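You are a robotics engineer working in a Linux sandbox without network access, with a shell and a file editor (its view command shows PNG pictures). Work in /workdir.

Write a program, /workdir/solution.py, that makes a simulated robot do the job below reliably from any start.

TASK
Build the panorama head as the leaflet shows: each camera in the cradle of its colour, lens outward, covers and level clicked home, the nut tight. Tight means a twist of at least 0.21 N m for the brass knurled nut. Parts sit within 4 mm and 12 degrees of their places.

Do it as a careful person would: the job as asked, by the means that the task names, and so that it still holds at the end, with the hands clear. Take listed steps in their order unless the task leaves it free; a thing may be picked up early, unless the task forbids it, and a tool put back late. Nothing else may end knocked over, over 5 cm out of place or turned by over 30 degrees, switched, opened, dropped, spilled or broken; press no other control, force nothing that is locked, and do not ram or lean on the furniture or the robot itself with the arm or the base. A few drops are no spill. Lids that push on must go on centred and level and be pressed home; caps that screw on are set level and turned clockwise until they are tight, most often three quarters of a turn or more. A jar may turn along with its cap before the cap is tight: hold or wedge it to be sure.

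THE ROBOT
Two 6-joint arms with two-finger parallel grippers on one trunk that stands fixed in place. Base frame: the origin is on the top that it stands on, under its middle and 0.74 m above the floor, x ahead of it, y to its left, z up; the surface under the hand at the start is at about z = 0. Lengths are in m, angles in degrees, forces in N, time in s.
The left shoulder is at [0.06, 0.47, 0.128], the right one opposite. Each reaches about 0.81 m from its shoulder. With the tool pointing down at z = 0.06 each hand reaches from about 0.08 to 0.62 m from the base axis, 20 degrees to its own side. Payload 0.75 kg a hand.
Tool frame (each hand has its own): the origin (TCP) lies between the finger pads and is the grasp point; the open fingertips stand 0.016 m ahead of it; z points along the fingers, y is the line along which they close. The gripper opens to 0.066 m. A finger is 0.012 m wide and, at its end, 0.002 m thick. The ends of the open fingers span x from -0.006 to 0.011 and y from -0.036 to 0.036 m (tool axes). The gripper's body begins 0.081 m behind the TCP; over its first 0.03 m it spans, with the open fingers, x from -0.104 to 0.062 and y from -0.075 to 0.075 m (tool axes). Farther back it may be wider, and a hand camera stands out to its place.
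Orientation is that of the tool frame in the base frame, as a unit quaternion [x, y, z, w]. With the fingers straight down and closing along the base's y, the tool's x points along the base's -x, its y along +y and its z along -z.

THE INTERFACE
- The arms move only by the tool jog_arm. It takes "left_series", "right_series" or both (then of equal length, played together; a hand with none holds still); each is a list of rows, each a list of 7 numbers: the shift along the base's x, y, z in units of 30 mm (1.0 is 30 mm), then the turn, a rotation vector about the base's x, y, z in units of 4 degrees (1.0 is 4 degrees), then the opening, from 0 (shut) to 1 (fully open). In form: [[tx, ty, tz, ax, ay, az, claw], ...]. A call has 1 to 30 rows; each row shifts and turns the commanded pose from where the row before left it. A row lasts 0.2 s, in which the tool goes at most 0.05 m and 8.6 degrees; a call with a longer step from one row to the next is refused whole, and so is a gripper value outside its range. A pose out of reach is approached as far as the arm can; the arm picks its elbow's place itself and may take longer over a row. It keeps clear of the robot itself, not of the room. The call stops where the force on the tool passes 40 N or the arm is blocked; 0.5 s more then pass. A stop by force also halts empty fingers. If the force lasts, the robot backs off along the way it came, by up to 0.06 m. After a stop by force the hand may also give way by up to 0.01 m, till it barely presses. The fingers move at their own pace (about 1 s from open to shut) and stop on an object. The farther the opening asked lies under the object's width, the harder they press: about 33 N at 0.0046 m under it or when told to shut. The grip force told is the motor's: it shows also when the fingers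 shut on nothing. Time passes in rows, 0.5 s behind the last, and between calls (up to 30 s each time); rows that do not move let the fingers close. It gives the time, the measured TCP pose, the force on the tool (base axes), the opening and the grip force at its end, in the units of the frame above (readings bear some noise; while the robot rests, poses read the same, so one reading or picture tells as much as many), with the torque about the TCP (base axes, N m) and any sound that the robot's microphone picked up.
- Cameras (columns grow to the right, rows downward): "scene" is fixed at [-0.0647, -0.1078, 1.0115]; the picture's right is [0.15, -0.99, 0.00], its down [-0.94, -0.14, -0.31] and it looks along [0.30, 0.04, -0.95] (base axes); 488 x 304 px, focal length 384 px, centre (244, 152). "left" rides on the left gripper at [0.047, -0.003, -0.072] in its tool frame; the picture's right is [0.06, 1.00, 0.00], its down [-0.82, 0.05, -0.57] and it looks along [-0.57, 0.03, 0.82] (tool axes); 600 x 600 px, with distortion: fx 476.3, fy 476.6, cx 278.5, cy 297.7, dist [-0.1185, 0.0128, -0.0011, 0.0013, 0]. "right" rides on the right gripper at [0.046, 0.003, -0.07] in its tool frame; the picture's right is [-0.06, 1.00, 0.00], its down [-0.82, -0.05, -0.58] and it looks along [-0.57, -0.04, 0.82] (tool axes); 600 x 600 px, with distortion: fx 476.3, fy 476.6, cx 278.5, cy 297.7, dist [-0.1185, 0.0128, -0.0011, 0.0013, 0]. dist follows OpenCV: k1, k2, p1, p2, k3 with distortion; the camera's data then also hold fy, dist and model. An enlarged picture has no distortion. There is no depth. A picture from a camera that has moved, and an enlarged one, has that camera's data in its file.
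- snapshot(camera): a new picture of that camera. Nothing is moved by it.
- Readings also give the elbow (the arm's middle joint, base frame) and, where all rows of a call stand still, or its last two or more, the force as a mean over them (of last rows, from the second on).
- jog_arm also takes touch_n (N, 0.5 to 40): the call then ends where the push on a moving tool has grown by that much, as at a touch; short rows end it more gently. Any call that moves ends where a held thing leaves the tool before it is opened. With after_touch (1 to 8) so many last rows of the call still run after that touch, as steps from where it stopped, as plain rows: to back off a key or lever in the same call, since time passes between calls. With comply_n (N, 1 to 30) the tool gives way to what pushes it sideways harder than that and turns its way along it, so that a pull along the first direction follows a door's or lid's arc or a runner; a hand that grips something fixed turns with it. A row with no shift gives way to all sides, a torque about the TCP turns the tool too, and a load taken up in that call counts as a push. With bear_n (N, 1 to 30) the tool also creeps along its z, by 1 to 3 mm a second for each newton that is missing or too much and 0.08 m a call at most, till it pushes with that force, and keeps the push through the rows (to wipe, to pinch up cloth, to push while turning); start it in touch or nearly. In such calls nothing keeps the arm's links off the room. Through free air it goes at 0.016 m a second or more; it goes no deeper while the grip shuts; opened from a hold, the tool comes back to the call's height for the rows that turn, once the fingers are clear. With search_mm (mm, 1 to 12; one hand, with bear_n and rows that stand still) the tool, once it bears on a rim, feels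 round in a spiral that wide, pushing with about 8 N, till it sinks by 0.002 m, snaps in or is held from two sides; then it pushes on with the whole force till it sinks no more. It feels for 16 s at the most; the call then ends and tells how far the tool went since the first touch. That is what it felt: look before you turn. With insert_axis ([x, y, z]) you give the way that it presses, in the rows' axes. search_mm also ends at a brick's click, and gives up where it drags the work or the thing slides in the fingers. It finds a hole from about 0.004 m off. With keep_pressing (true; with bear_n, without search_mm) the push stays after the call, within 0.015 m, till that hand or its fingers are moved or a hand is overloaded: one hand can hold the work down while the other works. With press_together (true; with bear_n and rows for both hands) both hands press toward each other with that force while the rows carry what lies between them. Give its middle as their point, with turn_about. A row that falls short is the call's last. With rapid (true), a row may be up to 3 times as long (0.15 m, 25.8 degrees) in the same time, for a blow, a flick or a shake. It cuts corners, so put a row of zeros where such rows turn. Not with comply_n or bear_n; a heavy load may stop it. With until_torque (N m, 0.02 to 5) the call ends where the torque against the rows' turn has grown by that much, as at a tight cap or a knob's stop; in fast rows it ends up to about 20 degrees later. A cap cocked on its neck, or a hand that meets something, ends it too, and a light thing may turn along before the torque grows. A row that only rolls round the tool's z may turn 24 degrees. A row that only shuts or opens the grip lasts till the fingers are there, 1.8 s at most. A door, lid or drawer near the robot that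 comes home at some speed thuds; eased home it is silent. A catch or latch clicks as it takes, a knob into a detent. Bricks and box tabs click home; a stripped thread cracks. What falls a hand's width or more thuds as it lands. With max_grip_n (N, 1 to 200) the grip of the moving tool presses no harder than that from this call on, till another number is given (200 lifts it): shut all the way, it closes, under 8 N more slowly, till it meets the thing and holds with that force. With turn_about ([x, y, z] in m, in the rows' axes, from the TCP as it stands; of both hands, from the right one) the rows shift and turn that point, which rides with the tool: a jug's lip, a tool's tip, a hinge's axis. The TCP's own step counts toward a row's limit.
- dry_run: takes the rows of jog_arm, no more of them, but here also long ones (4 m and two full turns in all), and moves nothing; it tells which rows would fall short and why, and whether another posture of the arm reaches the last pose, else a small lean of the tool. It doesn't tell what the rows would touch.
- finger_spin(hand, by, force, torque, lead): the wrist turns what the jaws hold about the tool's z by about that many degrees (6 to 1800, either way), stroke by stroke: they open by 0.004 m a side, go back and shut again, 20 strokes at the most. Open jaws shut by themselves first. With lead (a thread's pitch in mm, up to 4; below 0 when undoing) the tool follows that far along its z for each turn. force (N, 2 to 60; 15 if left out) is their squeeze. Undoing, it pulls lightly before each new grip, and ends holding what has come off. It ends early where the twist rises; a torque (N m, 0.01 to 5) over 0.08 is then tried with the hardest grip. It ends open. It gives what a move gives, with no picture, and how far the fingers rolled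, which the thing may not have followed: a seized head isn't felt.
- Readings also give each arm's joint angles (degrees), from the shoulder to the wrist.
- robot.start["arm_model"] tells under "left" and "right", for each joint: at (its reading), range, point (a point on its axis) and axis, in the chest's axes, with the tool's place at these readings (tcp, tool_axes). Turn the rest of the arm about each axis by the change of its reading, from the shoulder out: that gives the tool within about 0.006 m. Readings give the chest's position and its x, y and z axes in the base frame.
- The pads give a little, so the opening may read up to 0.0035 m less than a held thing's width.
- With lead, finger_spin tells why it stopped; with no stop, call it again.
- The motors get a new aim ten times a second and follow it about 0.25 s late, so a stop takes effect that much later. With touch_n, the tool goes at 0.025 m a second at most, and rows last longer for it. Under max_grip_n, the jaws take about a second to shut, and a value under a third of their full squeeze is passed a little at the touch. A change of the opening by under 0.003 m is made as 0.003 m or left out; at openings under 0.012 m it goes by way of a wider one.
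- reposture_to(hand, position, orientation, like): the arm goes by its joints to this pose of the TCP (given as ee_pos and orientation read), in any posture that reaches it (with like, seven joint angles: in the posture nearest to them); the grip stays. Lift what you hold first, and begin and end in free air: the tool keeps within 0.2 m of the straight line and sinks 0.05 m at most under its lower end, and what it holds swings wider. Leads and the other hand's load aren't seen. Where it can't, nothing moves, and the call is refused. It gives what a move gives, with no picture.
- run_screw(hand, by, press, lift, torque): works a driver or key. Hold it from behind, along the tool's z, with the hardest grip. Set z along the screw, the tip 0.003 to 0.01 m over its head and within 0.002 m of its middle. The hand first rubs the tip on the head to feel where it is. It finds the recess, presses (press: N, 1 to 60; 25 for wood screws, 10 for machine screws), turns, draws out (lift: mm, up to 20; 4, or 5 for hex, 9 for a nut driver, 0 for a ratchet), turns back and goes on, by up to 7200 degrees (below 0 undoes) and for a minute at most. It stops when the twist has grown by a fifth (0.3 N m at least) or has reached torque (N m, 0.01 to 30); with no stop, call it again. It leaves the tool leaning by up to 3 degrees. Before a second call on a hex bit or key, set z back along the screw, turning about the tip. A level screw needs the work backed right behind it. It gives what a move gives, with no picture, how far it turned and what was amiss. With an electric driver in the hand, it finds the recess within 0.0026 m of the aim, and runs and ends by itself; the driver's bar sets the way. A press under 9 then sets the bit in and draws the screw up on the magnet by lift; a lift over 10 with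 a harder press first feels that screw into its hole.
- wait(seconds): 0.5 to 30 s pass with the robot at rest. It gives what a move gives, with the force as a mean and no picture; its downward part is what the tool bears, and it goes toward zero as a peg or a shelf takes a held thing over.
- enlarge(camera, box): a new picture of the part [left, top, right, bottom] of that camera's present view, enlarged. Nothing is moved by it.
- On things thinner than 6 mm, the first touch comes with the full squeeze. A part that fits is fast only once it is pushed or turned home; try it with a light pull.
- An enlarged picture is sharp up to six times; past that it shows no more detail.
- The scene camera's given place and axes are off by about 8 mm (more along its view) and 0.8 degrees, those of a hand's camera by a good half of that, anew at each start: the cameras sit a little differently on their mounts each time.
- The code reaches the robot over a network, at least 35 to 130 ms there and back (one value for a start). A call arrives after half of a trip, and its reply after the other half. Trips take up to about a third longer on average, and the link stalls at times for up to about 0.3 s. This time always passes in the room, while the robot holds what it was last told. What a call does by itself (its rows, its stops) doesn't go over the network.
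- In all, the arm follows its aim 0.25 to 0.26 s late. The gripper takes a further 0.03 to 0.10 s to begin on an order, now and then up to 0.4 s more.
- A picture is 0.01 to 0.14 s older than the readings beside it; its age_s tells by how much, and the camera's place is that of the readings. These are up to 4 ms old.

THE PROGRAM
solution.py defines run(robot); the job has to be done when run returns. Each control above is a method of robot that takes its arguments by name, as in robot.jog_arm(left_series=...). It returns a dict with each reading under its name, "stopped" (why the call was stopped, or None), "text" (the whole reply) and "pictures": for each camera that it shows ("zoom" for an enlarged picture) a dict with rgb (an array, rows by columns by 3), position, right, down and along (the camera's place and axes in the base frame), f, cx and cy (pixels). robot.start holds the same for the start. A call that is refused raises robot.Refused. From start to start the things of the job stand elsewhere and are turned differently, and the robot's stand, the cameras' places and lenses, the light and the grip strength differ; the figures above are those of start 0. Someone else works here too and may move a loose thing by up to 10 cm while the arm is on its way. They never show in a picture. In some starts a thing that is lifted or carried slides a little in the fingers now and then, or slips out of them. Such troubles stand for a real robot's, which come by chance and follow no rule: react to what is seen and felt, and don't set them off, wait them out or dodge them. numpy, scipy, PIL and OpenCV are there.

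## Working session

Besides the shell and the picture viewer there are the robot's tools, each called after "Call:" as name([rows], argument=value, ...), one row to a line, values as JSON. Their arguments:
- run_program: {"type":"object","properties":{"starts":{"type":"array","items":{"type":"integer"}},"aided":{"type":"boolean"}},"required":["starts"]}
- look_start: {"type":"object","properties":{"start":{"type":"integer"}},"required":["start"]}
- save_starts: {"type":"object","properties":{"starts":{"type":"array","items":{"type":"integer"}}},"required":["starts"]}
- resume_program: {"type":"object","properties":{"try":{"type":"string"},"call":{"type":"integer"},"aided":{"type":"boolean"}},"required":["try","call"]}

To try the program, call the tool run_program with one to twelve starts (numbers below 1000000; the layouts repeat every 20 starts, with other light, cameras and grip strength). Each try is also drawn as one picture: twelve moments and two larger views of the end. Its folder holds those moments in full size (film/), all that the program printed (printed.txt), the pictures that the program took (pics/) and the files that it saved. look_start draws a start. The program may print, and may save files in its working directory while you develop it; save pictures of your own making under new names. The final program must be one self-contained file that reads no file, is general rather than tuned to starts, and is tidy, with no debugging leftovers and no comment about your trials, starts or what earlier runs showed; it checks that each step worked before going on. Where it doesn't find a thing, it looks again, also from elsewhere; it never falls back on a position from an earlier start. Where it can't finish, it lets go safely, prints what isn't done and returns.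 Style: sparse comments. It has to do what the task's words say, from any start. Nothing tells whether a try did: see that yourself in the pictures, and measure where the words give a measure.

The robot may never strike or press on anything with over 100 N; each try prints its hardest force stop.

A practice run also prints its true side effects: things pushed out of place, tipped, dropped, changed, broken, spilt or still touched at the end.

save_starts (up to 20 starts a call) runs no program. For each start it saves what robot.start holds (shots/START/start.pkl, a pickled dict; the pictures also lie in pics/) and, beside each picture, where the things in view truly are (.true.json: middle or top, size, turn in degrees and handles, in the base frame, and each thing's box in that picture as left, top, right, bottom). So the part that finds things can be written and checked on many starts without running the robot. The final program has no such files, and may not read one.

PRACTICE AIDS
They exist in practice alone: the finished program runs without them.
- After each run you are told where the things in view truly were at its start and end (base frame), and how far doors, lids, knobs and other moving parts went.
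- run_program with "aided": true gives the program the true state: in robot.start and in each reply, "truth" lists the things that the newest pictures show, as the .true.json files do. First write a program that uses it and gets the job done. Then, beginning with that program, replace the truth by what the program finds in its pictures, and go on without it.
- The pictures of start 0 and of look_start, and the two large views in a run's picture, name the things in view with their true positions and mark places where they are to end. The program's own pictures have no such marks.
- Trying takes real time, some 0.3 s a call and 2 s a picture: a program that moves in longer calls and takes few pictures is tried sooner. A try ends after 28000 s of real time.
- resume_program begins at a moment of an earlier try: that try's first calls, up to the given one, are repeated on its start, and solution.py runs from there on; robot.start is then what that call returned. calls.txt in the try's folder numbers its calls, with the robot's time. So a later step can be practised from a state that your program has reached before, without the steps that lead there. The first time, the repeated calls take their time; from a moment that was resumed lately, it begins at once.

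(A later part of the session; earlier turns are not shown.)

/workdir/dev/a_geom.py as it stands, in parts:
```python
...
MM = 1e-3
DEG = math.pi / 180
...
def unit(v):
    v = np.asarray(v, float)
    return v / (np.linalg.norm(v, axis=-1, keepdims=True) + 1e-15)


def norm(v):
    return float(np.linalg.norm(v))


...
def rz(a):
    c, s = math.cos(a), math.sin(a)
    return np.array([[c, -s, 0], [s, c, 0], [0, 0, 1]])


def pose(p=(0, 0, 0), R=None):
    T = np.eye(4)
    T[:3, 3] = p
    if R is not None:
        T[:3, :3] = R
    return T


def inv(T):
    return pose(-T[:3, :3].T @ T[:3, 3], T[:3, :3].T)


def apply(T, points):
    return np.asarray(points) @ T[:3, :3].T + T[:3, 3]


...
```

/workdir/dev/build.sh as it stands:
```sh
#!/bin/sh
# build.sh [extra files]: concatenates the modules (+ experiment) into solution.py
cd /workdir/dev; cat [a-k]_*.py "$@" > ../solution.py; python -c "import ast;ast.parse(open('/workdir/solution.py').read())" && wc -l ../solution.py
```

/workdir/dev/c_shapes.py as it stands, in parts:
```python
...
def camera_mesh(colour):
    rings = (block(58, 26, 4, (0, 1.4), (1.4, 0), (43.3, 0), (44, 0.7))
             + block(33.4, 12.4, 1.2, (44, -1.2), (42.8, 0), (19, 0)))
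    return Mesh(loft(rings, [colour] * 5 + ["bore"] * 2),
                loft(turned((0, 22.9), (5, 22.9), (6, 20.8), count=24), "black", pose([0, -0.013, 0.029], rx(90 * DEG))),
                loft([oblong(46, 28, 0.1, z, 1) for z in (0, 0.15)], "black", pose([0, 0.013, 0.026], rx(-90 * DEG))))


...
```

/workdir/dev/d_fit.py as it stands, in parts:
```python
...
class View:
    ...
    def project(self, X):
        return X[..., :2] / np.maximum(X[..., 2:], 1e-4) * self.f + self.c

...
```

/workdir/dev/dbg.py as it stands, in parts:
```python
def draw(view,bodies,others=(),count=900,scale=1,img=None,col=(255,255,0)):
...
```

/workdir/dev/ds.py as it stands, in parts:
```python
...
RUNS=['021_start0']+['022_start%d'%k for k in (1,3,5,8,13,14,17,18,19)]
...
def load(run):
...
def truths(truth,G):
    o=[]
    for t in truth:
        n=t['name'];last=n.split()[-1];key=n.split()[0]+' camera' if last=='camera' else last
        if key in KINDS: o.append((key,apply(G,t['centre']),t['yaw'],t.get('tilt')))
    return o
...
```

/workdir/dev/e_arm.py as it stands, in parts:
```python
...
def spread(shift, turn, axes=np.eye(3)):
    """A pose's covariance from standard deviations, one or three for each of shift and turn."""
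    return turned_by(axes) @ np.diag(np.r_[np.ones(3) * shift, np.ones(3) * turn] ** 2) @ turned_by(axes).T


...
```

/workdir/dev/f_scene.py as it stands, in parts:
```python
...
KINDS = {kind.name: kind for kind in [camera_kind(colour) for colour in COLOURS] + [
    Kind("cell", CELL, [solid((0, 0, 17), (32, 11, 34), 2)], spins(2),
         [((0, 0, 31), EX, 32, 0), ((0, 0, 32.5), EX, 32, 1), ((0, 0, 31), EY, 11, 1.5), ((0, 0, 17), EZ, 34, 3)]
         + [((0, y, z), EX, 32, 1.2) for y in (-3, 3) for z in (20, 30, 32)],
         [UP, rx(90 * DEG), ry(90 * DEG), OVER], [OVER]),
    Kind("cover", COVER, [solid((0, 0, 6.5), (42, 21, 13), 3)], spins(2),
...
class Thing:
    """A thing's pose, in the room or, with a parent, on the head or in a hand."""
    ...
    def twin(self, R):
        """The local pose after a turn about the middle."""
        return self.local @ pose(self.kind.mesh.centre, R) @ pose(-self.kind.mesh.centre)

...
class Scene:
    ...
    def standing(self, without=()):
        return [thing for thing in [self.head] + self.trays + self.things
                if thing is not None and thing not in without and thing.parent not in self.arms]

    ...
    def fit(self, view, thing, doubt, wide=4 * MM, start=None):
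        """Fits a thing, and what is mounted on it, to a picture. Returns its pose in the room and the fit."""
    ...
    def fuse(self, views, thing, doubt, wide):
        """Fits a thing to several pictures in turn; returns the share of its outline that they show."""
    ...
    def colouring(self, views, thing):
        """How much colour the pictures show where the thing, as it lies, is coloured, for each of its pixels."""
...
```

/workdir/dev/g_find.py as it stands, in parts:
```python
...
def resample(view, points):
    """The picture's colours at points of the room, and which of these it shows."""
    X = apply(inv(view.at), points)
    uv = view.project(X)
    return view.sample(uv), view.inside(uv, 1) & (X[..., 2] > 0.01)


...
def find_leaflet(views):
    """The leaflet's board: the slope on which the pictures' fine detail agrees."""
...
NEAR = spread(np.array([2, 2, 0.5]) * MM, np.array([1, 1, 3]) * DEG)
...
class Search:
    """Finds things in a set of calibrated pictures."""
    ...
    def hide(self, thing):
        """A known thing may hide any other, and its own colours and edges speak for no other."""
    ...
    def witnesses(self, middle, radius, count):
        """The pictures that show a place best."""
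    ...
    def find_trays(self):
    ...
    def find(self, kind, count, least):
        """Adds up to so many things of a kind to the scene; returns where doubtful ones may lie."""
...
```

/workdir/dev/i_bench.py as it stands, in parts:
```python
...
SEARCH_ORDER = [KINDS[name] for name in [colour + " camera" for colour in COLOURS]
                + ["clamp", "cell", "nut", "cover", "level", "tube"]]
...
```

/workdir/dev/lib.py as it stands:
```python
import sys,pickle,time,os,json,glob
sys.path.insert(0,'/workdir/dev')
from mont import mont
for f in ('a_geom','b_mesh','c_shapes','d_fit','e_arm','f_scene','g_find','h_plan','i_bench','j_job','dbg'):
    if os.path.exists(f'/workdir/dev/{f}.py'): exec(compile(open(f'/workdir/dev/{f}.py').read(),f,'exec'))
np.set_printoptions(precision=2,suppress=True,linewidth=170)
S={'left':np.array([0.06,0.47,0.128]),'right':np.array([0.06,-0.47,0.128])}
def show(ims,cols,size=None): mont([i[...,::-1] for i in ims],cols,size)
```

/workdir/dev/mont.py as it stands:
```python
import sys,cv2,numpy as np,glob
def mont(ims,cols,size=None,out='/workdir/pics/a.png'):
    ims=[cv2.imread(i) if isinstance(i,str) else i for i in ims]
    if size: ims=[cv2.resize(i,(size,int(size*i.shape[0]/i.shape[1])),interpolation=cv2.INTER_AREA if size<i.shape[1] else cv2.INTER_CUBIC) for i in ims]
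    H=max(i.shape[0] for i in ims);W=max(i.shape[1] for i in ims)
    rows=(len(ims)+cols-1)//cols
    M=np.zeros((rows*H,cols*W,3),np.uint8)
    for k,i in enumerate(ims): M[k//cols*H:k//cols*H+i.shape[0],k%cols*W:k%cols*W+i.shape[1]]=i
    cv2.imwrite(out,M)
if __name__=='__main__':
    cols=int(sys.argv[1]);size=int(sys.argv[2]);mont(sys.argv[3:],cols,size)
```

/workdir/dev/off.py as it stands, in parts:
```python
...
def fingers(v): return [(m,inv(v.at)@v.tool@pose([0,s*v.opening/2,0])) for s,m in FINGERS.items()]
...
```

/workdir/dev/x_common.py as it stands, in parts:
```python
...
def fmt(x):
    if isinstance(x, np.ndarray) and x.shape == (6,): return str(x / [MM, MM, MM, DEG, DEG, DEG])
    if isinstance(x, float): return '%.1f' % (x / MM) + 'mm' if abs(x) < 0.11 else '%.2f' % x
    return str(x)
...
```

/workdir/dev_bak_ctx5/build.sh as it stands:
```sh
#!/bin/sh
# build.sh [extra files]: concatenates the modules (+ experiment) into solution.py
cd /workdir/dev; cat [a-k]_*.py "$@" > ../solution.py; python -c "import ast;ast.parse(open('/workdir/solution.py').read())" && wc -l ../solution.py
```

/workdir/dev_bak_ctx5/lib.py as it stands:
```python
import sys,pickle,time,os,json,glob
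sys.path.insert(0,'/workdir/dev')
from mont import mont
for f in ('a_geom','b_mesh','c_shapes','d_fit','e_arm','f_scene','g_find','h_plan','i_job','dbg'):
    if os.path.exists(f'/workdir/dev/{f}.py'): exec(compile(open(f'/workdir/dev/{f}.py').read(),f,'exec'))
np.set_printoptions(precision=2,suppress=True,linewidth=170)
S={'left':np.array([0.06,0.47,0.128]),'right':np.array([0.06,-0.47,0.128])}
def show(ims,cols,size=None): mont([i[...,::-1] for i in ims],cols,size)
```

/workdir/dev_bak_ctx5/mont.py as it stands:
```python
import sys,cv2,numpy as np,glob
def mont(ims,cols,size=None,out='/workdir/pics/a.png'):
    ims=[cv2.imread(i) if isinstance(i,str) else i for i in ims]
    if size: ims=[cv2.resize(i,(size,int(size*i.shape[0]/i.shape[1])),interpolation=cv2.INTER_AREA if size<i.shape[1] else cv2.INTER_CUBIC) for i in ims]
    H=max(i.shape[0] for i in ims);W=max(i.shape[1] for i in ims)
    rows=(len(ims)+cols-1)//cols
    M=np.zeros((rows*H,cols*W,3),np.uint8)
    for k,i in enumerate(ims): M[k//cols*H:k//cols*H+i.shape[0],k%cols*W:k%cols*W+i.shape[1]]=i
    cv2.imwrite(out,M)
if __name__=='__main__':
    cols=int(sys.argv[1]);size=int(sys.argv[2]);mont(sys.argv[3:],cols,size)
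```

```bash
        self.misfits, arm.way_out = 0, None
        arm.line(shifted(arm.T, [0, 0, lift]), 0.008)

    def set_down(self, thing, stop=None):
        arm = thing.parent
        goal = None if stop is None else plan_landing(self.scene, thing, stop, 5 * MM, 35 * DEG)[1]
        goal = plan_stop(self.scene, thing) if goal is None else goal
        if goal is None:
            raise Setback("there is nowhere to put it down")
        self.travel(arm, arm.solve(shifted(goal, [0, 0, 25 * MM]) @ inv(thing.local)))
        seen = measure_held(self.scene, arm.look(thing.corners(), margin=50), thing, 5 * MM)
        tool = goal @ inv(thing.local)
        arm.line(shifted(tool, [0, 0, 5 * MM]), 0.006)
        arm.settle(shifted(tool, [0, 0, 4 * MM]), thing.local[:3, 3], 2 * MM, 2 * MM)
        arm.line(shifted(tool, [0, 0, -1.5 * MM]), 0.003, touching=True)
        note("set down", gap(goal, thing.T), arm.force)
        thing.put(shifted(goal, (thing.T - goal)[:3, 3] * [1, 1, 0]))
        release(arm)
        if not seen:
            self.unsure.append(thing.middle)

    def fetch(self, step):
        """Takes up the handiest part for a step, and sets it down again if it needs another grasp."""
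        options = []
        for thing in self.scene.things:
            if thing.kind is step.kind and thing.parent is None:
                if step.holds(thing) and step.clicks == step.clicked:
                    thing.put(thing.T, self.scene.head)
                    step.thing = thing
                    return
                in_the_way = norm((thing.middle - self.scene.head.middle)[:2]) < 0.09
                for local in [thing.local] + [thing.twin(OVER)] * (thing.kind.name == "tube" and tilt_of(thing.T) > 45 * DEG):
                    thing.local = local
                    leg = plan_carry(self.scene, thing, step, self.shunned)
                    options.append((leg.cost - 20 * in_the_way, leg, thing, local))
        cost, leg, thing, local = min(options, key=lambda option: option[0], default=(np.inf, None, None, None))
        if not np.isfinite(cost):
            self.unsure += [option[2].middle for option in options]
            raise Setback("no way to take it was found" if options else "it was not found")
        thing.local = local
        note("PLAN", step.name, leg.arm.name, leg.cost, leg.stopover is not None, math.degrees(math.acos(-leg.pick.choice(leg.grasp)[1][2, 2])), thing.kind.widths[leg.grasp])
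        self.pick(thing, leg)
        if thing.parent and leg.stopover is not None:
            self.set_down(thing, leg.stopover)

    def advance(self, step):
        """Does the next thing that a step needs."""
        if step.thing is not None:
            return self.tighten(step)
        if step.base is None:
            return self.prepare()
        if not any(map(self.held, self.arms)):
            self.fetch(step)
        for thing in filter(None, map(self.held, self.arms)):
            self.misfits += 1
            if self.misfits > 3:
                self.set_down(thing)
            else:
                Fitting(self, thing, step).run()

    def tighten(self, step):
        """Runs the nut down in strokes of the wrist until it takes a firm twist."""
        nut, pad = step.thing, PAD * EZ
        arm = min(self.arms, key=lambda arm: tilt_of(step.goal_for(arm)) + 0.1 * norm(arm.T[:3, 3] - nut.middle))
        R = step.goal_for(arm)[:3, :3] @ pointing(0)

        def grasp(above=0.0):
            T = pose(apply(self.scene.head.T, [0, 0, nut.local[2, 3] + 11 * MM + above]) - R @ pad, R)
            return T @ pose(R=rz(-STROKE - arm.model.joints(T)[5]))

        def height():
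            view = arm.look(np.vstack([nut.corners(), self.steps[-2].thing.corners()]))
            T, fit = self.scene.fit(view, nut, spread(np.array([0.7, 0.7, 1.5]) * MM, 4 * DEG), 3 * MM)
            note("nut", nut, T, fit, view)
            if fit.found > 0.5:
                nut.local = pose([0, 0, np.clip((inv(self.scene.head.T) @ T)[2, 3], NUT_SEAT, THREAD_START)])
            return view, fit.found

        arm.claw = 44 * MM / OPENING
        self.travel(arm, arm.model.joints(grasp(22 * MM)))
        measure_head(self, height()[0], 4 * MM)
        arm.line(grasp(1.5 * MM), 0.008)
        for _ in range(14):
            worst = arm.settle(grasp(), pad, 1 * MM, 1.2 * MM, 1.5 * DEG, 4)
            arm.grip(0, GRIP)
            note("regrip", worst, gap(grasp(), arm.T), arm.opening, nut.local[2, 3])
            if abs(arm.opening - 28.5 * MM) > 3.5 * MM:
                raise Setback("the fingers did not close on it")
            arm.roll(10 * DEG)
            idle = peak = min(arm.twist, 0.1)
            arm.roll(STROKE - arm.q[5], (20 if nut.local[2, 3] > NUT_SEAT + 2 * MM else 10) * DEG, until_torque=0.15)
            note("stroke", arm.stopped, arm.q[5] / DEG, idle * 10, arm.twist * 10, arm.force, arm.slack / DEG)
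            if arm.stopped or arm.twist > idle + 0.1:
                arm.grip(0, 200)
                for _ in range(12):
                    peak = max(peak, arm.twist)
                    if peak > idle + 0.33 or arm.q[5] > STROKE + 5 * DEG:
                        break
                    arm.roll(4 * DEG)
                    note("firm", arm.q[5] / DEG, arm.twist * 10)
            nut.local = pose([0, 0, max(NUT_SEAT, nut.local[2, 3] - THREAD_PITCH * (arm.q[5] + STROKE) / (2 * math.pi))])
            arm.grip(44 * MM)
            if peak > idle + 0.26:
                break
            arm.roll(-STROKE - arm.q[5])
            height()
        release(arm)
        height()
        if peak <= idle + 0.26 or nut.local[2, 3] > NUT_SEAT + 1.5 * MM:
            raise Setback("it is not tight")
        self.tight = True

    def recover(self):
        """Notes what has left the fingers, and draws the hands out into free air."""
        for arm in self.arms:
            arm.jog([STILL] * 6)
            thing = self.held(arm)
            if thing and arm.opening < 5 * MM:
                thing.put(thing.T)
                self.lose(thing)
            elif not thing and arm.claw == 0:
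                arm.grip(arm.opening + 10 * MM)
            way_out, arm.way_out = arm.way_out, None
            if way_out is not None:
                arm.line(way_out, 0.008, touching=True)

    def work(self):
        """Goes through the leaflet, trying a step again after a setback."""
        upset = False
        while not self.tight:
            step = next((step for step in self.steps if step.thing is None), self.steps[-1])
            step.tries += 1
            if step.tries > (12 if step.base else 5):
                return
            note("STEP", step.name, step.tries, checkpoint=not upset)
            try:
                if upset:
                    self.recover()
                upset = False
                if step.base and (self.unsure or step.kind in self.missing()):
                    self.search(step)
                self.advance(step)
            except (Setback, ValueError, self.robot.Refused) as trouble:
                print(f"Setback with {step.name}: {trouble}")
                note("TROUBLE", trouble=trouble)
                upset = True

    def leave(self):
        """Puts down whatever is still held and parks the hands."""
        for _ in range(3):
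            try:
                if not self.tight:
                    self.recover()
                for thing in filter(None, map(self.held, self.arms)):
                    self.set_down(thing)
                for arm in sorted(self.arms, key=lambda arm: abs(arm.T[1, 3])):
                    self.park(arm)
                return
            except (Setback, ValueError, self.robot.Refused) as trouble:
                print(f"Setback in leaving: {trouble}")


def run(robot):
    job = Job(robot)
    job.work()
    job.leave()
    undone = [step.name for step in job.steps if step.thing is None] + ["tightening the nut"] * (not job.tight)
    print("Not done: " + ", ".join(undone) if undone else "The panorama head is built.")
E
cat > x_common.py <<'E'


import pickle, time, os, sys, traceback
np.set_printoptions(precision=1, suppress=True, linewidth=200)
LOG, CALLS, CTX, POINTS = [], [], {}, {}
def keep(view, **k):
    LOG.append(dict(jpg=cv2.imencode('.jpg', np.clip(view.rgb[..., ::-1], 0, 255).astype(np.uint8), [1, 93])[1], f=view.f, c=view.c, at=view.at, q=view.q, tool=view.tool, opening=view.opening, arm=view.arm.name, call=ncall(), **k))
def ncall(): return len(CALLS) + CTX.get('first', 0)
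def dump(**k):
    pickle.dump(dict(log=LOG, calls=CALLS, first=CTX.get('first', 0), **k), open('log.pkl', 'wb'))
class Recorder:
    def __init__(self, robot): self._r = robot; self.start = robot.start; self.Refused = robot.Refused; self.truth = robot.start.get('truth')
    def __getattr__(self, name):
        def call(**k):
            try: r = getattr(self._r, name)(**k)
            except self.Refused as e: CALLS.append((name, k, dict(refused=str(e)))); raise
            self.truth = r.get('truth') or self.truth; CTX['time'] = r.get('time', CTX.get('time', 0))
            CALLS.append((name, k, {a: b for a, b in r.items() if a not in ('pictures',)}))
            h = [l for l in r.get('text', '').split('\n') if 'heard' in l]
            if h or r.get('stopped'): note('  ~', *h, r.get('stopped'))
            return r
        return call
def said(arm):
    return [l for l in arm.text.split('\n') if not l.startswith(('left', 'right', 'chest', 'time', 'stops so'))]
def fmt(x):
    if isinstance(x, np.ndarray) and x.shape == (6,): return str(x / [MM, MM, MM, DEG, DEG, DEG])
    if isinstance(x, float): return '%.1f' % (x / MM) + 'mm' if abs(x) < 0.11 else '%.2f' % x
    return str(x)
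def note(what, *a, quiet=False, views=None, checkpoint=False, trouble=None):
    if quiet or 'job' not in CTX or 'notes' not in CTX: return
    job = CTX['job']
    if checkpoint and job.scene.head is not None: save_point(job)
    if a and isinstance(a[0], Thing):
        thing, T, fit, view = a; T0 = thing.T
        if not isinstance(fit, Fit): T, T0, fit = T0, T, Fit(None, None, None, fit, 0)
        keep(view, what=what, kind=thing.kind.name, T=T, T0=T0, found=fit.found, scene=[(t.kind.name, T0 if t is thing else t.T) for t in job.scene.standing() + [t for t in job.scene.things if t.parent is view.arm]])
        s = '#%d %s found %.2f/%d %s' % (len(LOG) - 1, thing.kind.name, fit.found, fit.points, fmt(gap(T0, T)))
    else: s = ' '.join(map(fmt, a))
    for v in views or []:
        if not hasattr(v, 'kept'): keep(v); v.kept = len(LOG) - 1
    if views: s += ' #%d..%d' % (views[0].kept, views[-1].kept)
    if trouble is not None: s += repr(trouble) + ('' if isinstance(trouble, Setback) else traceback.format_exc())
    if what == 'STEP': s += ' t=%d cpu=%d' % (CTX.get('time', 0), time.process_time())
    print('%4d %s %s' % (ncall(), what, s), file=CTX['notes'], flush=True)
def save_point(job):
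    sc = job.scene; owner = lambda t: None if t.parent is None else 'head' if t.parent is sc.head else job.arms.index(t.parent)
    POINTS[ncall()] = pickle.dumps(dict(
        arms=[(a.model.values, a.aim, a.bias, a.claw) for a in job.arms], head=sc.head.T, leaflet=sc.leaflet, unsure=job.unsure,
        trays=[(TRAY_KINDS.index(t.kind), t.local) for t in sc.trays], things=[(t.kind.name, t.local, owner(t)) for t in sc.things],
        steps=[None if s.thing is None else sc.things.index(s.thing) for s in job.steps[1:]]))
    pickle.dump(dict(POINTS, start=CTX['start']), open('points.pkl', 'wb'))
def small_start(start):
    s = {k: v for k, v in start.items() if k != 'pictures'}
    s['pictures'] = {k: dict(v, rgb=v['rgb'][::2, ::2].copy()) for k, v in start['pictures'].items()}
    return s
def restore(robot, run, call):
    P = pickle.load(open('/workdir/runs/%s/points.pkl' % run, 'rb')); d = pickle.loads(P[call]); now = robot.start
    robot.start = CTX['start'] = P['start']; CTX['first'] = call; job = CTX['job'] = Job(robot); sc = job.scene
    for a, (a.model.values, a.aim, a.bias, a.claw) in zip(job.arms, d['arms']): a.take(now)
    sc.head = job.steps[0].thing = Thing(HEAD_KIND, d['head']); sc.leaflet = d['leaflet']; sc.trays = [Thing(TRAY_KINDS[k], T) for k, T in d['trays']]
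    sc.things = [Thing(KINDS[n], T, None if o is None else sc.head if o == 'head' else job.arms[o]) for n, T, o in d['things']]; job.unsure = d['unsure']
    for s, k in zip(job.steps[1:], d['steps']): s.thing = None if k is None else sc.things[k]
    return job
def hook(job): pass
RESUME = None
def run(robot):
    robot = Recorder(robot); CTX['notes'] = open('notes.txt', 'w')
    if RESUME: job = restore(robot, *RESUME)
    else: job = CTX['job'] = Job(robot); CTX['start'] = small_start(robot.start)
    hook(job)
    try:
        job.work(); job.leave()
        undone = [step.name for step in job.steps if step.thing is None] + ["tightening the nut"] * (not job.tight)
        print("Not done: " + ", ".join(undone) if undone else "The panorama head is built."); note('END', *undone)
    finally: dump(values=[a.model.values for a in job.arms])
E
sed -i "s/'h_plan','i_job','dbg'/'h_plan','i_bench','j_job','dbg'/" lib.py
python - <<'E'
s=open('/workdir/dev/off.py').read()
s=s.replace("exec(open('/workdir/dev/x_common.py').read())","exec(open('/workdir/dev/x_common.py').read())\nimport lib;lib.note=lambda *a,**k:None")
open('/workdir/dev/off.py','w').write(s)
s=open('/workdir/dev/q5.py').read()
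s=s.replace("lib.note=lambda *a:C.append(a)","lib.note=lambda *a,quiet=False:C.append(a) if a[0]=='candidate' and not quiet else None").replace("d[0]!='=' or","d[0]!='=' or ('camera' in kind.name and abs((eval(d[-1].replace('/','-(')+')')+180)%360-180)>8) or")
open('/workdir/dev/q5.py','w').write(s)
E
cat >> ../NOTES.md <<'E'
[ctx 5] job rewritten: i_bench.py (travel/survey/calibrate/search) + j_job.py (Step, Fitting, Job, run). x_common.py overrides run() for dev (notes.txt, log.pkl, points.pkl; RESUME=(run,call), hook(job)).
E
sh build.sh x_common.py; (python q5.py 0,1,2,3,4 > /tmp/a.txt 2>&1 &  python q5.py 5,6,7,8,9 > /tmp/b.txt 2>&1; wait; cat /tmp/a.txt /tmp/b.txt)
```

```text
nogit
2389 ../solution.py
021_start0 4 72 blu0.75 red0.72 cel0.77 cel-0.17 cel0.66 cel0.50 cel0.68 lev0.74 tub0.27 tub0.27 tub0.65 tub0.47 tub-0.09 tub0.28 tub0.24 tub-0.05 tub0.38 tub0.03 tub0.43 tub-0.02
     []
022_start1 4 33 gre0.79 red0.70 cel-0.03 cel0.64 cel0.66 cel-0.06 cel0.67 nut0.78 tub0.66
     ['cover = d2 tilt 4/0 yaw 70/71']
022_start3 5 32 blu0.75 gre0.74 red0.75 cel0.74 cel0.71 cel-0.07 cel0.72 lev0.75 tub0.76
     ['cover = d3 tilt 2/0 yaw -46/134']
022_start5 4 34 blu0.76 gre0.73 cel-0.12 cel0.69 cel0.66 lev0.74 tub0.74
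     ['green camera = d5 tilt 0/0 yaw -70/110']
022_start8 4 33 blu0.71 gre0.72 red0.77 cla0.80 cel0.69 cel0.74 cel-0.08 cel0.75 nut0.73 tub0.68
     ['green camera = d4 tilt 1/0 yaw -87/92', 'cover = d3 tilt 1/0 yaw -43/137']
022_start13 4 64 blu0.75 gre0.77 red0.77 cel-0.07 cel0.68 cel0.64 cel0.69 cel-0.06 cel0.50 cel0.63 cel0.00 lev0.79 tub0.73
     []
022_start14 4 35 blu0.76 gre0.75 red0.74 cel0.70 cel0.69 cel-0.08 cel0.68 lev-0.13 lev0.20 lev0.49 lev0.49 lev0.48 tub0.75
     []
022_start17 4 38 blu0.76 red0.74 cel0.51 cel0.63 cel-0.12 cel-0.17 cel0.69 cel0.59 cel0.64 cel0.60 cel0.64 lev0.69
     ['cover = d3 tilt 1/0 yaw -116/64', 'cover = d3 tilt 1/0 yaw -123/57']
022_start18 4 43 blu0.39 blu0.71 red0.72 cel-0.10 cel0.67 cel0.70 cel0.69 lev0.65 lev0.59 lev0.58 lev0.60 lev0.22 lev0.33 lev-0.01 tub0.73
     []
022_start19 5 37 blu0.79 gre0.78 red0.67 cel0.65 cel-0.14 cel0.56 cel0.63 cel-0.12 cel0.65 cel-0.16 cel0.63 cel0.56 cel-0.11 nut0.78 cov0.78 lev0.74 tub0.78
     ['MISSING cell']
```

```bash
cd /workdir/dev && cat > q9.py <<'E'
from ds import *
import lib
def nt(*a,quiet=False):
    if not quiet and a[1] in sys.argv[2].split(','): print(*[fmt(x) for x in a])
lib.note=nt
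for run in [RUNS[int(k)] for k in sys.argv[1].split(',')]:
    sc,views,G,truth=load(run);tr=truths(truth,G)
    s=Search(sc,views);sc.leaflet=find_leaflet(views)[0];s.find_trays()
    for t in sc.standing(): s.hide(t)
    for kind in SEARCH_ORDER[:5]:
        s.find(kind,3 if kind.name in('cell','cover') else 1,0.6)
        if kind.name==sys.argv[2].split(',')[-1]: break
    print([(t[1]/MM,t[2:]) for t in tr if t[0] in sys.argv[2]])
E
(python q9.py 3,4 "green camera" > /tmp/a.txt & python q9.py 9 cell > /tmp/b.txt; wait; cat /tmp/a.txt /tmp/b.txt)
```

```text
twins green camera 3.41/0.75 2.70/0.69 2.57/0.66 3.34/0.72
candidate green camera 0.73 [388.4 239.7  26.9] 0.37
[(array([390.2, 241.6,  26. ]), (110.0, 0))]
twins green camera 3.66/0.77 3.01/0.74 2.89/0.69 3.60/0.74
candidate green camera 0.72 [385.7 293.3  26.7] 0.68
[(array([386.9, 293.5,  26. ]), (92.0, 0))]
twins cell 1.94/0.66 1.62/0.59
candidate cell 0.65 [258.9 218.9  21.6] 0.51
candidate cell -0.14 [ 345.4 -301.7    5.5] 90.00
twins cell 1.65/0.63 1.84/0.62
candidate cell 0.56 [231.7 288.9  21.3] 0.42
twins cell 1.95/0.67 1.56/0.63
candidate cell 0.63 [414.1 363.9  21.1] 0.88
candidate cell -0.12 [ 345.5 -301.7    5.5] 90.00
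twins cell 1.94/0.66 1.59/0.57
candidate cell 0.65 [258.9 218.9  21.6] 0.51
candidate cell -0.16 [ 345.6 -302.     5.5] 90.00
twins cell 1.95/0.67 1.56/0.63
candidate cell 0.63 [414.1 363.9  21.1] 0.76
twins cell 1.66/0.63 1.84/0.63
candidate cell 0.56 [231.8 288.9  21.3] 0.43
candidate cell -107.4mm [ 350.4 -312.9    5.5] 90.00
[(array([258.3, 218.4,  21. ]), (67.0, 0)), (array([413.2, 363.5,  21. ]), (17.0, 0)), (array([231.7, 289.5,  21. ]), (120.0, 0))]
```

```bash
cd /workdir/dev && cat dbg.py q6.py; cat > q10.py <<'E'
from ds import *
ims=[]
for k,name,j in ((3,'green camera',0),(4,'green camera',0),(9,'cell',2)):
    sc,views,G,truth=load(RUNS[k]);tr=truths(truth,G)
    s=Search(sc,views);s.find_trays()
    n,c,yaw,_=[t for t in tr if t[0]==name][j];kind=KINDS[n];R=G[:3,:3]@rz(yaw*DEG);c=c+R@[0,0.003*('camera' in n),0]
    th=Thing(kind,pose(c-R@kind.mesh.centre,R));w=s.witnesses(c,kind.mesh.radius,6);sc.fuse(w,th,NEAR,3*MM)
    for v in w[:6]:
        T,f=sc.fit(v,th,spread(0.4*MM,0.3*DEG),0)
        im=draw(v,[(kind.mesh,inv(v.at)@th.T)],fingers(v),count=60);u=v.project(apply(inv(v.at),c)).astype(int);r=int(kind.mesh.radius*1.2*v.f/norm(v.at[:3,3]-c))
        im=cv2.resize(np.pad(im,((200,200),(200,200),(0,0)))[u[1]-r+200:u[1]+r+200,u[0]-r+200:u[0]+r+200],(220,220),interpolation=cv2.INTER_CUBIC);cv2.putText(im,'%.2f'%f.found,(3,15),0,.5,(255,0,255),1);ims.append(im)
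show(ims,6)
E
python q10.py
```

```text
def draw(view,bodies,others=(),count=900,scale=1,img=None,col=(255,255,0)):
    im=np.clip(view.rgb*(170/max(view.light,60)),0,255).astype(np.uint8) if img is None else img
    if img is None and scale!=1: im=cv2.resize(im,None,fx=scale,fy=scale,interpolation=cv2.INTER_CUBIC)
    im=np.ascontiguousarray(im)
    bd=Backdrop(list(bodies)+list(others))
    for m,T in bodies:
        c=contour(view,m,T,bd,count)
        for u in c.uv: cv2.circle(im,tuple(np.round(((u+0.5)*scale-0.5)*16).astype(int)),14,col,-1,cv2.LINE_AA,4)
    return im
def info6(pos,ang): return np.diag(1/np.r_[np.ones(3)*pos,np.ones(3)*ang]**2)
from ds import *
ims=[]
for a in sys.argv[1:]:
    r,name,k=a.split(':');sc,views,G,truth=load(RUNS[int(r)]);tr=truths(truth,G)
    s=Search(sc)
    for v in views: s.add(v)
    t=[t for t in tr if name in t[0]][int(k)];rad=KINDS[t[0]].mesh.radius;print(a,t[0],t[1],t[3])
    w=s.witnesses(t[1],rad,7)
    for v in w:
        X=apply(inv(v.at),t[1]);u=v.project(X);h=int(1.5*rad*v.f/X[2])
        ims.append(cv2.resize(cv2.getRectSubPix(np.clip(v.rgb*170/v.light,0,255).astype(np.uint8),(2*h,2*h),tuple(map(float,u))),(190,190),interpolation=cv2.INTER_CUBIC))
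    ims+=[np.zeros((190,190,3),np.uint8)]*(7-len(w))
show(ims,7)
```

View /workdir/pics/a.png

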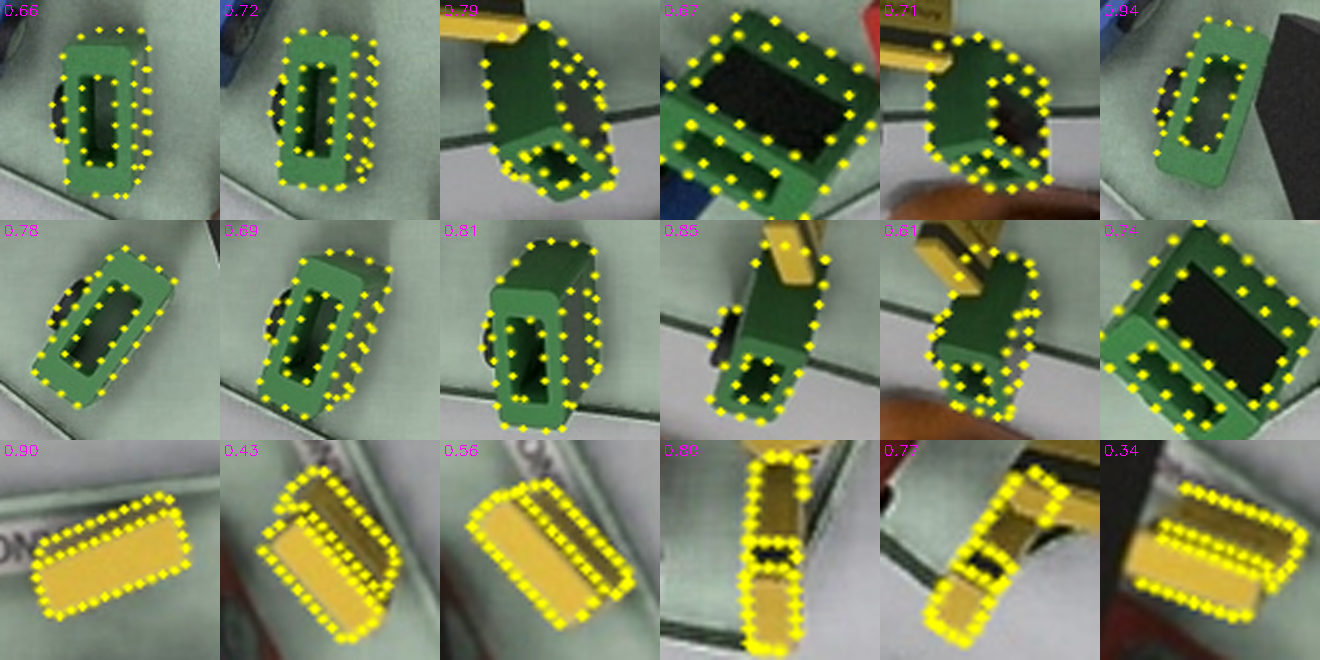

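```bash
cd /workdir/dev && cat > q10.py <<'E'
from ds import *
for k,name,j in ((3,'green camera',0),(4,'green camera',0)):
    sc,views,G,truth=load(RUNS[k]);tr=truths(truth,G)
    s=Search(sc,views);s.find_trays()
    n,c,yaw,_=[t for t in tr if t[0]==name][j];kind=KINDS[n];R=G[:3,:3]@rz(yaw*DEG);c=c+R@[0,0.003*('camera' in n),0]
    th=Thing(kind,pose(c-R@kind.mesh.centre,R));w=s.witnesses(c,kind.mesh.radius,6)
    for loc in (th.local,th.twin(rz(math.pi))):
        th.local=loc;f=sc.fuse(w,th,NEAR,3*MM)
        print('%.2f'%f,th.middle/MM,['%.2f/%.2f'%(sc.fit(v,th,spread(0.4*MM,0.3*DEG),0)[1].found,sc.colouring([v],th)) for v in w])
    for v in w[:5]:
        p=resample(v,apply(th.T,np.array([[[16,-13,26],[-16,-13,26],[0,-13,6],[22,0,44]]])*MM))[0][0];print(p.round().astype(int).tolist())
E
python q10.py
```

```text
0.73 [388.3 239.8  26.8] ['0.66/0.36', '0.72/0.36', '0.79/0.34', '0.67/0.31', '0.71/0.28', '0.94/0.31']
0.76 [388.4 239.9  26.8] ['0.72/0.35', '0.88/0.36', '0.80/0.34', '0.77/0.33', '0.69/0.28', '0.72/0.32']
[[84, 101, 85], [79, 93, 78], [71, 89, 75], [60, 111, 68]]
[[70, 82, 72], [63, 75, 65], [51, 70, 51], [63, 110, 68]]
[[42, 55, 44], [45, 52, 45], [42, 63, 44], [62, 108, 70]]
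[[10, 14, 13], [12, 17, 13], [26, 52, 28], [56, 108, 62]]
[[27, 27, 23], [25, 29, 26], [35, 60, 36], [68, 116, 73]]
0.74 [385.7 293.3  26.6] ['0.78/0.33', '0.69/0.37', '0.81/0.41', '0.85/0.38', '0.61/0.33', '0.74/0.32']
0.76 [385.7 293.4  26.6] ['0.70/0.33', '0.81/0.37', '0.88/0.41', '0.62/0.38', '0.70/0.32', '0.81/0.34']
[[118, 147, 121], [124, 152, 126], [113, 130, 112], [94, 153, 101]]
[[102, 119, 102], [103, 119, 100], [84, 107, 83], [89, 159, 96]]
[[81, 91, 82], [83, 95, 81], [67, 95, 66], [81, 151, 89]]
[[44, 71, 41], [79, 130, 81], [36, 66, 34], [76, 132, 80]]
[[95, 113, 94], [123, 122, 118], [74, 96, 73], [71, 119, 75]]
```

```bash
cd /workdir/dev && cat > q11.py <<'E'
from ds import *
ims=[]
for k in (3,4,1,6):
    sc,views,G,truth=load(RUNS[k]);tr=truths(truth,G)
    s=Search(sc,views)
    for n,c,yaw,tilt in sorted(t for t in [(t[0],tuple(t[1]),t[2],t[3]) for t in tr] if 'camera' in t[0]):
        c=np.array(c);kind=KINDS[n];R=G[:3,:3]@rz(yaw*DEG);c=c+R@[0,0.003,0]
        th=Thing(kind,pose(c-R@kind.mesh.centre,R));w=s.witnesses(c,kind.mesh.radius,12);sc.fuse(w[:6],th,NEAR,3*MM)
        v=max(w,key=lambda v:unit(v.at[:3,3]-c)@R[:,1])
        x,z=np.meshgrid(np.linspace(34,-34,272),np.linspace(49,-5,216));P=apply(th.T,np.dstack([x,0*x+13,z])*MM)
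        im=np.ascontiguousarray(np.clip((resample(v,P)[0]/v.light)**0.6*230,0,255).astype(np.uint8))
        cv2.rectangle(im,(44,36),(228,148),(255,255,0),1);cv2.rectangle(im,(20,20),(252,196),(255,0,255),1);cv2.putText(im,'%.2f'%(unit(v.at[:3,3]-c)@R[:,1]),(3,14),0,.5,(255,255,255),1);ims.append(im)
show(ims[:12],4)
E
python q11.py
```

```text
(no output)
```

View /workdir/pics/a.png

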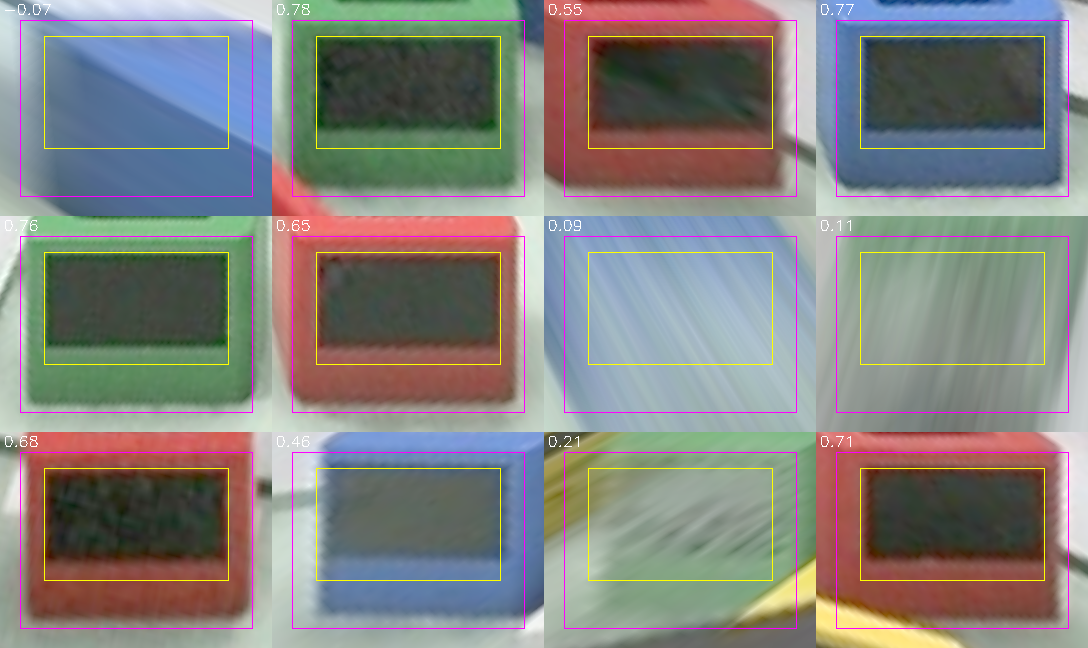

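```bash
cd /workdir/dev && sed -i 's/oblong(46, 28, 0.1, z, 1) for z in (0, 0.15)\], "black", pose(\[0, 0.013, 0.026\]/oblong(45.4, 23, 0.1, z, 1) for z in (0, 0.15)], "black", pose([0, 0.013, 0.0283]/' c_shapes.py && grep -c "45.4, 23" c_shapes.py && cat > q11.py <<'E'
from ds import *
ims=[]
for k in (9,0,7):
    sc,views,G,truth=load(RUNS[k]);tr=truths(truth,G)
    s=Search(sc,views)
    for n,c,yaw,tilt in sorted(t for t in [(t[0],tuple(t[1]),t[2],t[3]) for t in tr] if 'cell' in t[0] and not t[3])[:3]:
        c=np.array(c);kind=KINDS[n];R=G[:3,:3]@rz(yaw*DEG)
        th=Thing(kind,pose(c-R@kind.mesh.centre,R));w=s.witnesses(c,kind.mesh.radius,12);sc.fuse(w[:6],th,NEAR,3*MM)
        ws=sorted(w,key=lambda v:-abs(unit(v.at[:3,3]-c)@R[:,1]))
        for v in (ws[0],ws[2]):
            sg=np.sign(unit(v.at[:3,3]-c)@R[:,1])
            x,z=np.meshgrid(np.linspace(20,-20,200),np.linspace(38,-2,200));P=apply(th.T,np.dstack([x,0*x+5.5*sg,z])*MM)
            im=np.ascontiguousarray(np.clip((resample(v,P)[0]/v.light)**0.6*230,0,255).astype(np.uint8))
            cv2.rectangle(im,(20,35),(180,70),(0,255,255),1);cv2.rectangle(im,(20,20),(180,190),(255,0,255),1);cv2.putText(im,'%.2f %.2f'%(unit(v.at[:3,3]-c)@R[:,1],sc.fit(v,th,spread(0.4*MM,0.3*DEG),0)[1].found),(3,14),0,.5,(255,255,255),1);ims.append(im)
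show(ims[:12],6)
E
python q11.py
```

```text
1
```

View /workdir/pics/a.png

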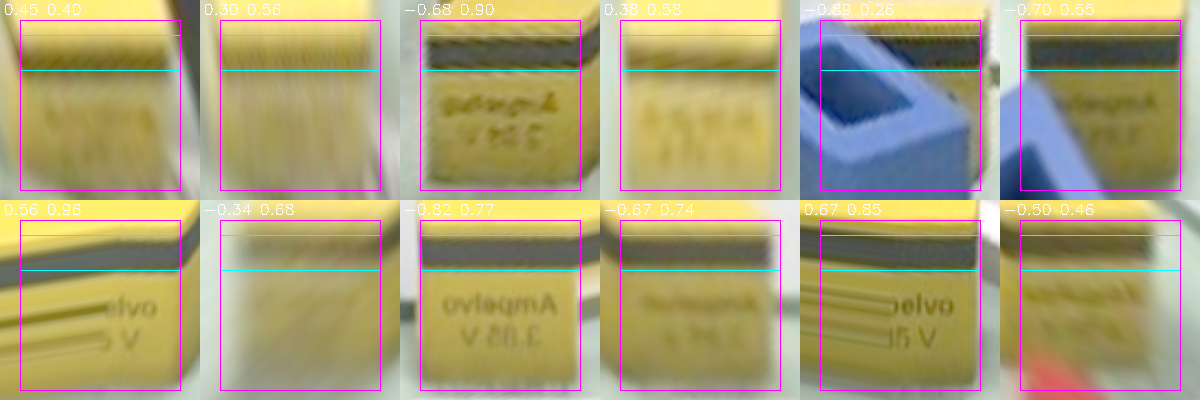

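```bash
cd /workdir/dev && sh build.sh x_common.py && python -m pyflakes ../solution.py 2>&1 | head
```

```text
2389 ../solution.py
python3.13: No module named pyflakes
```

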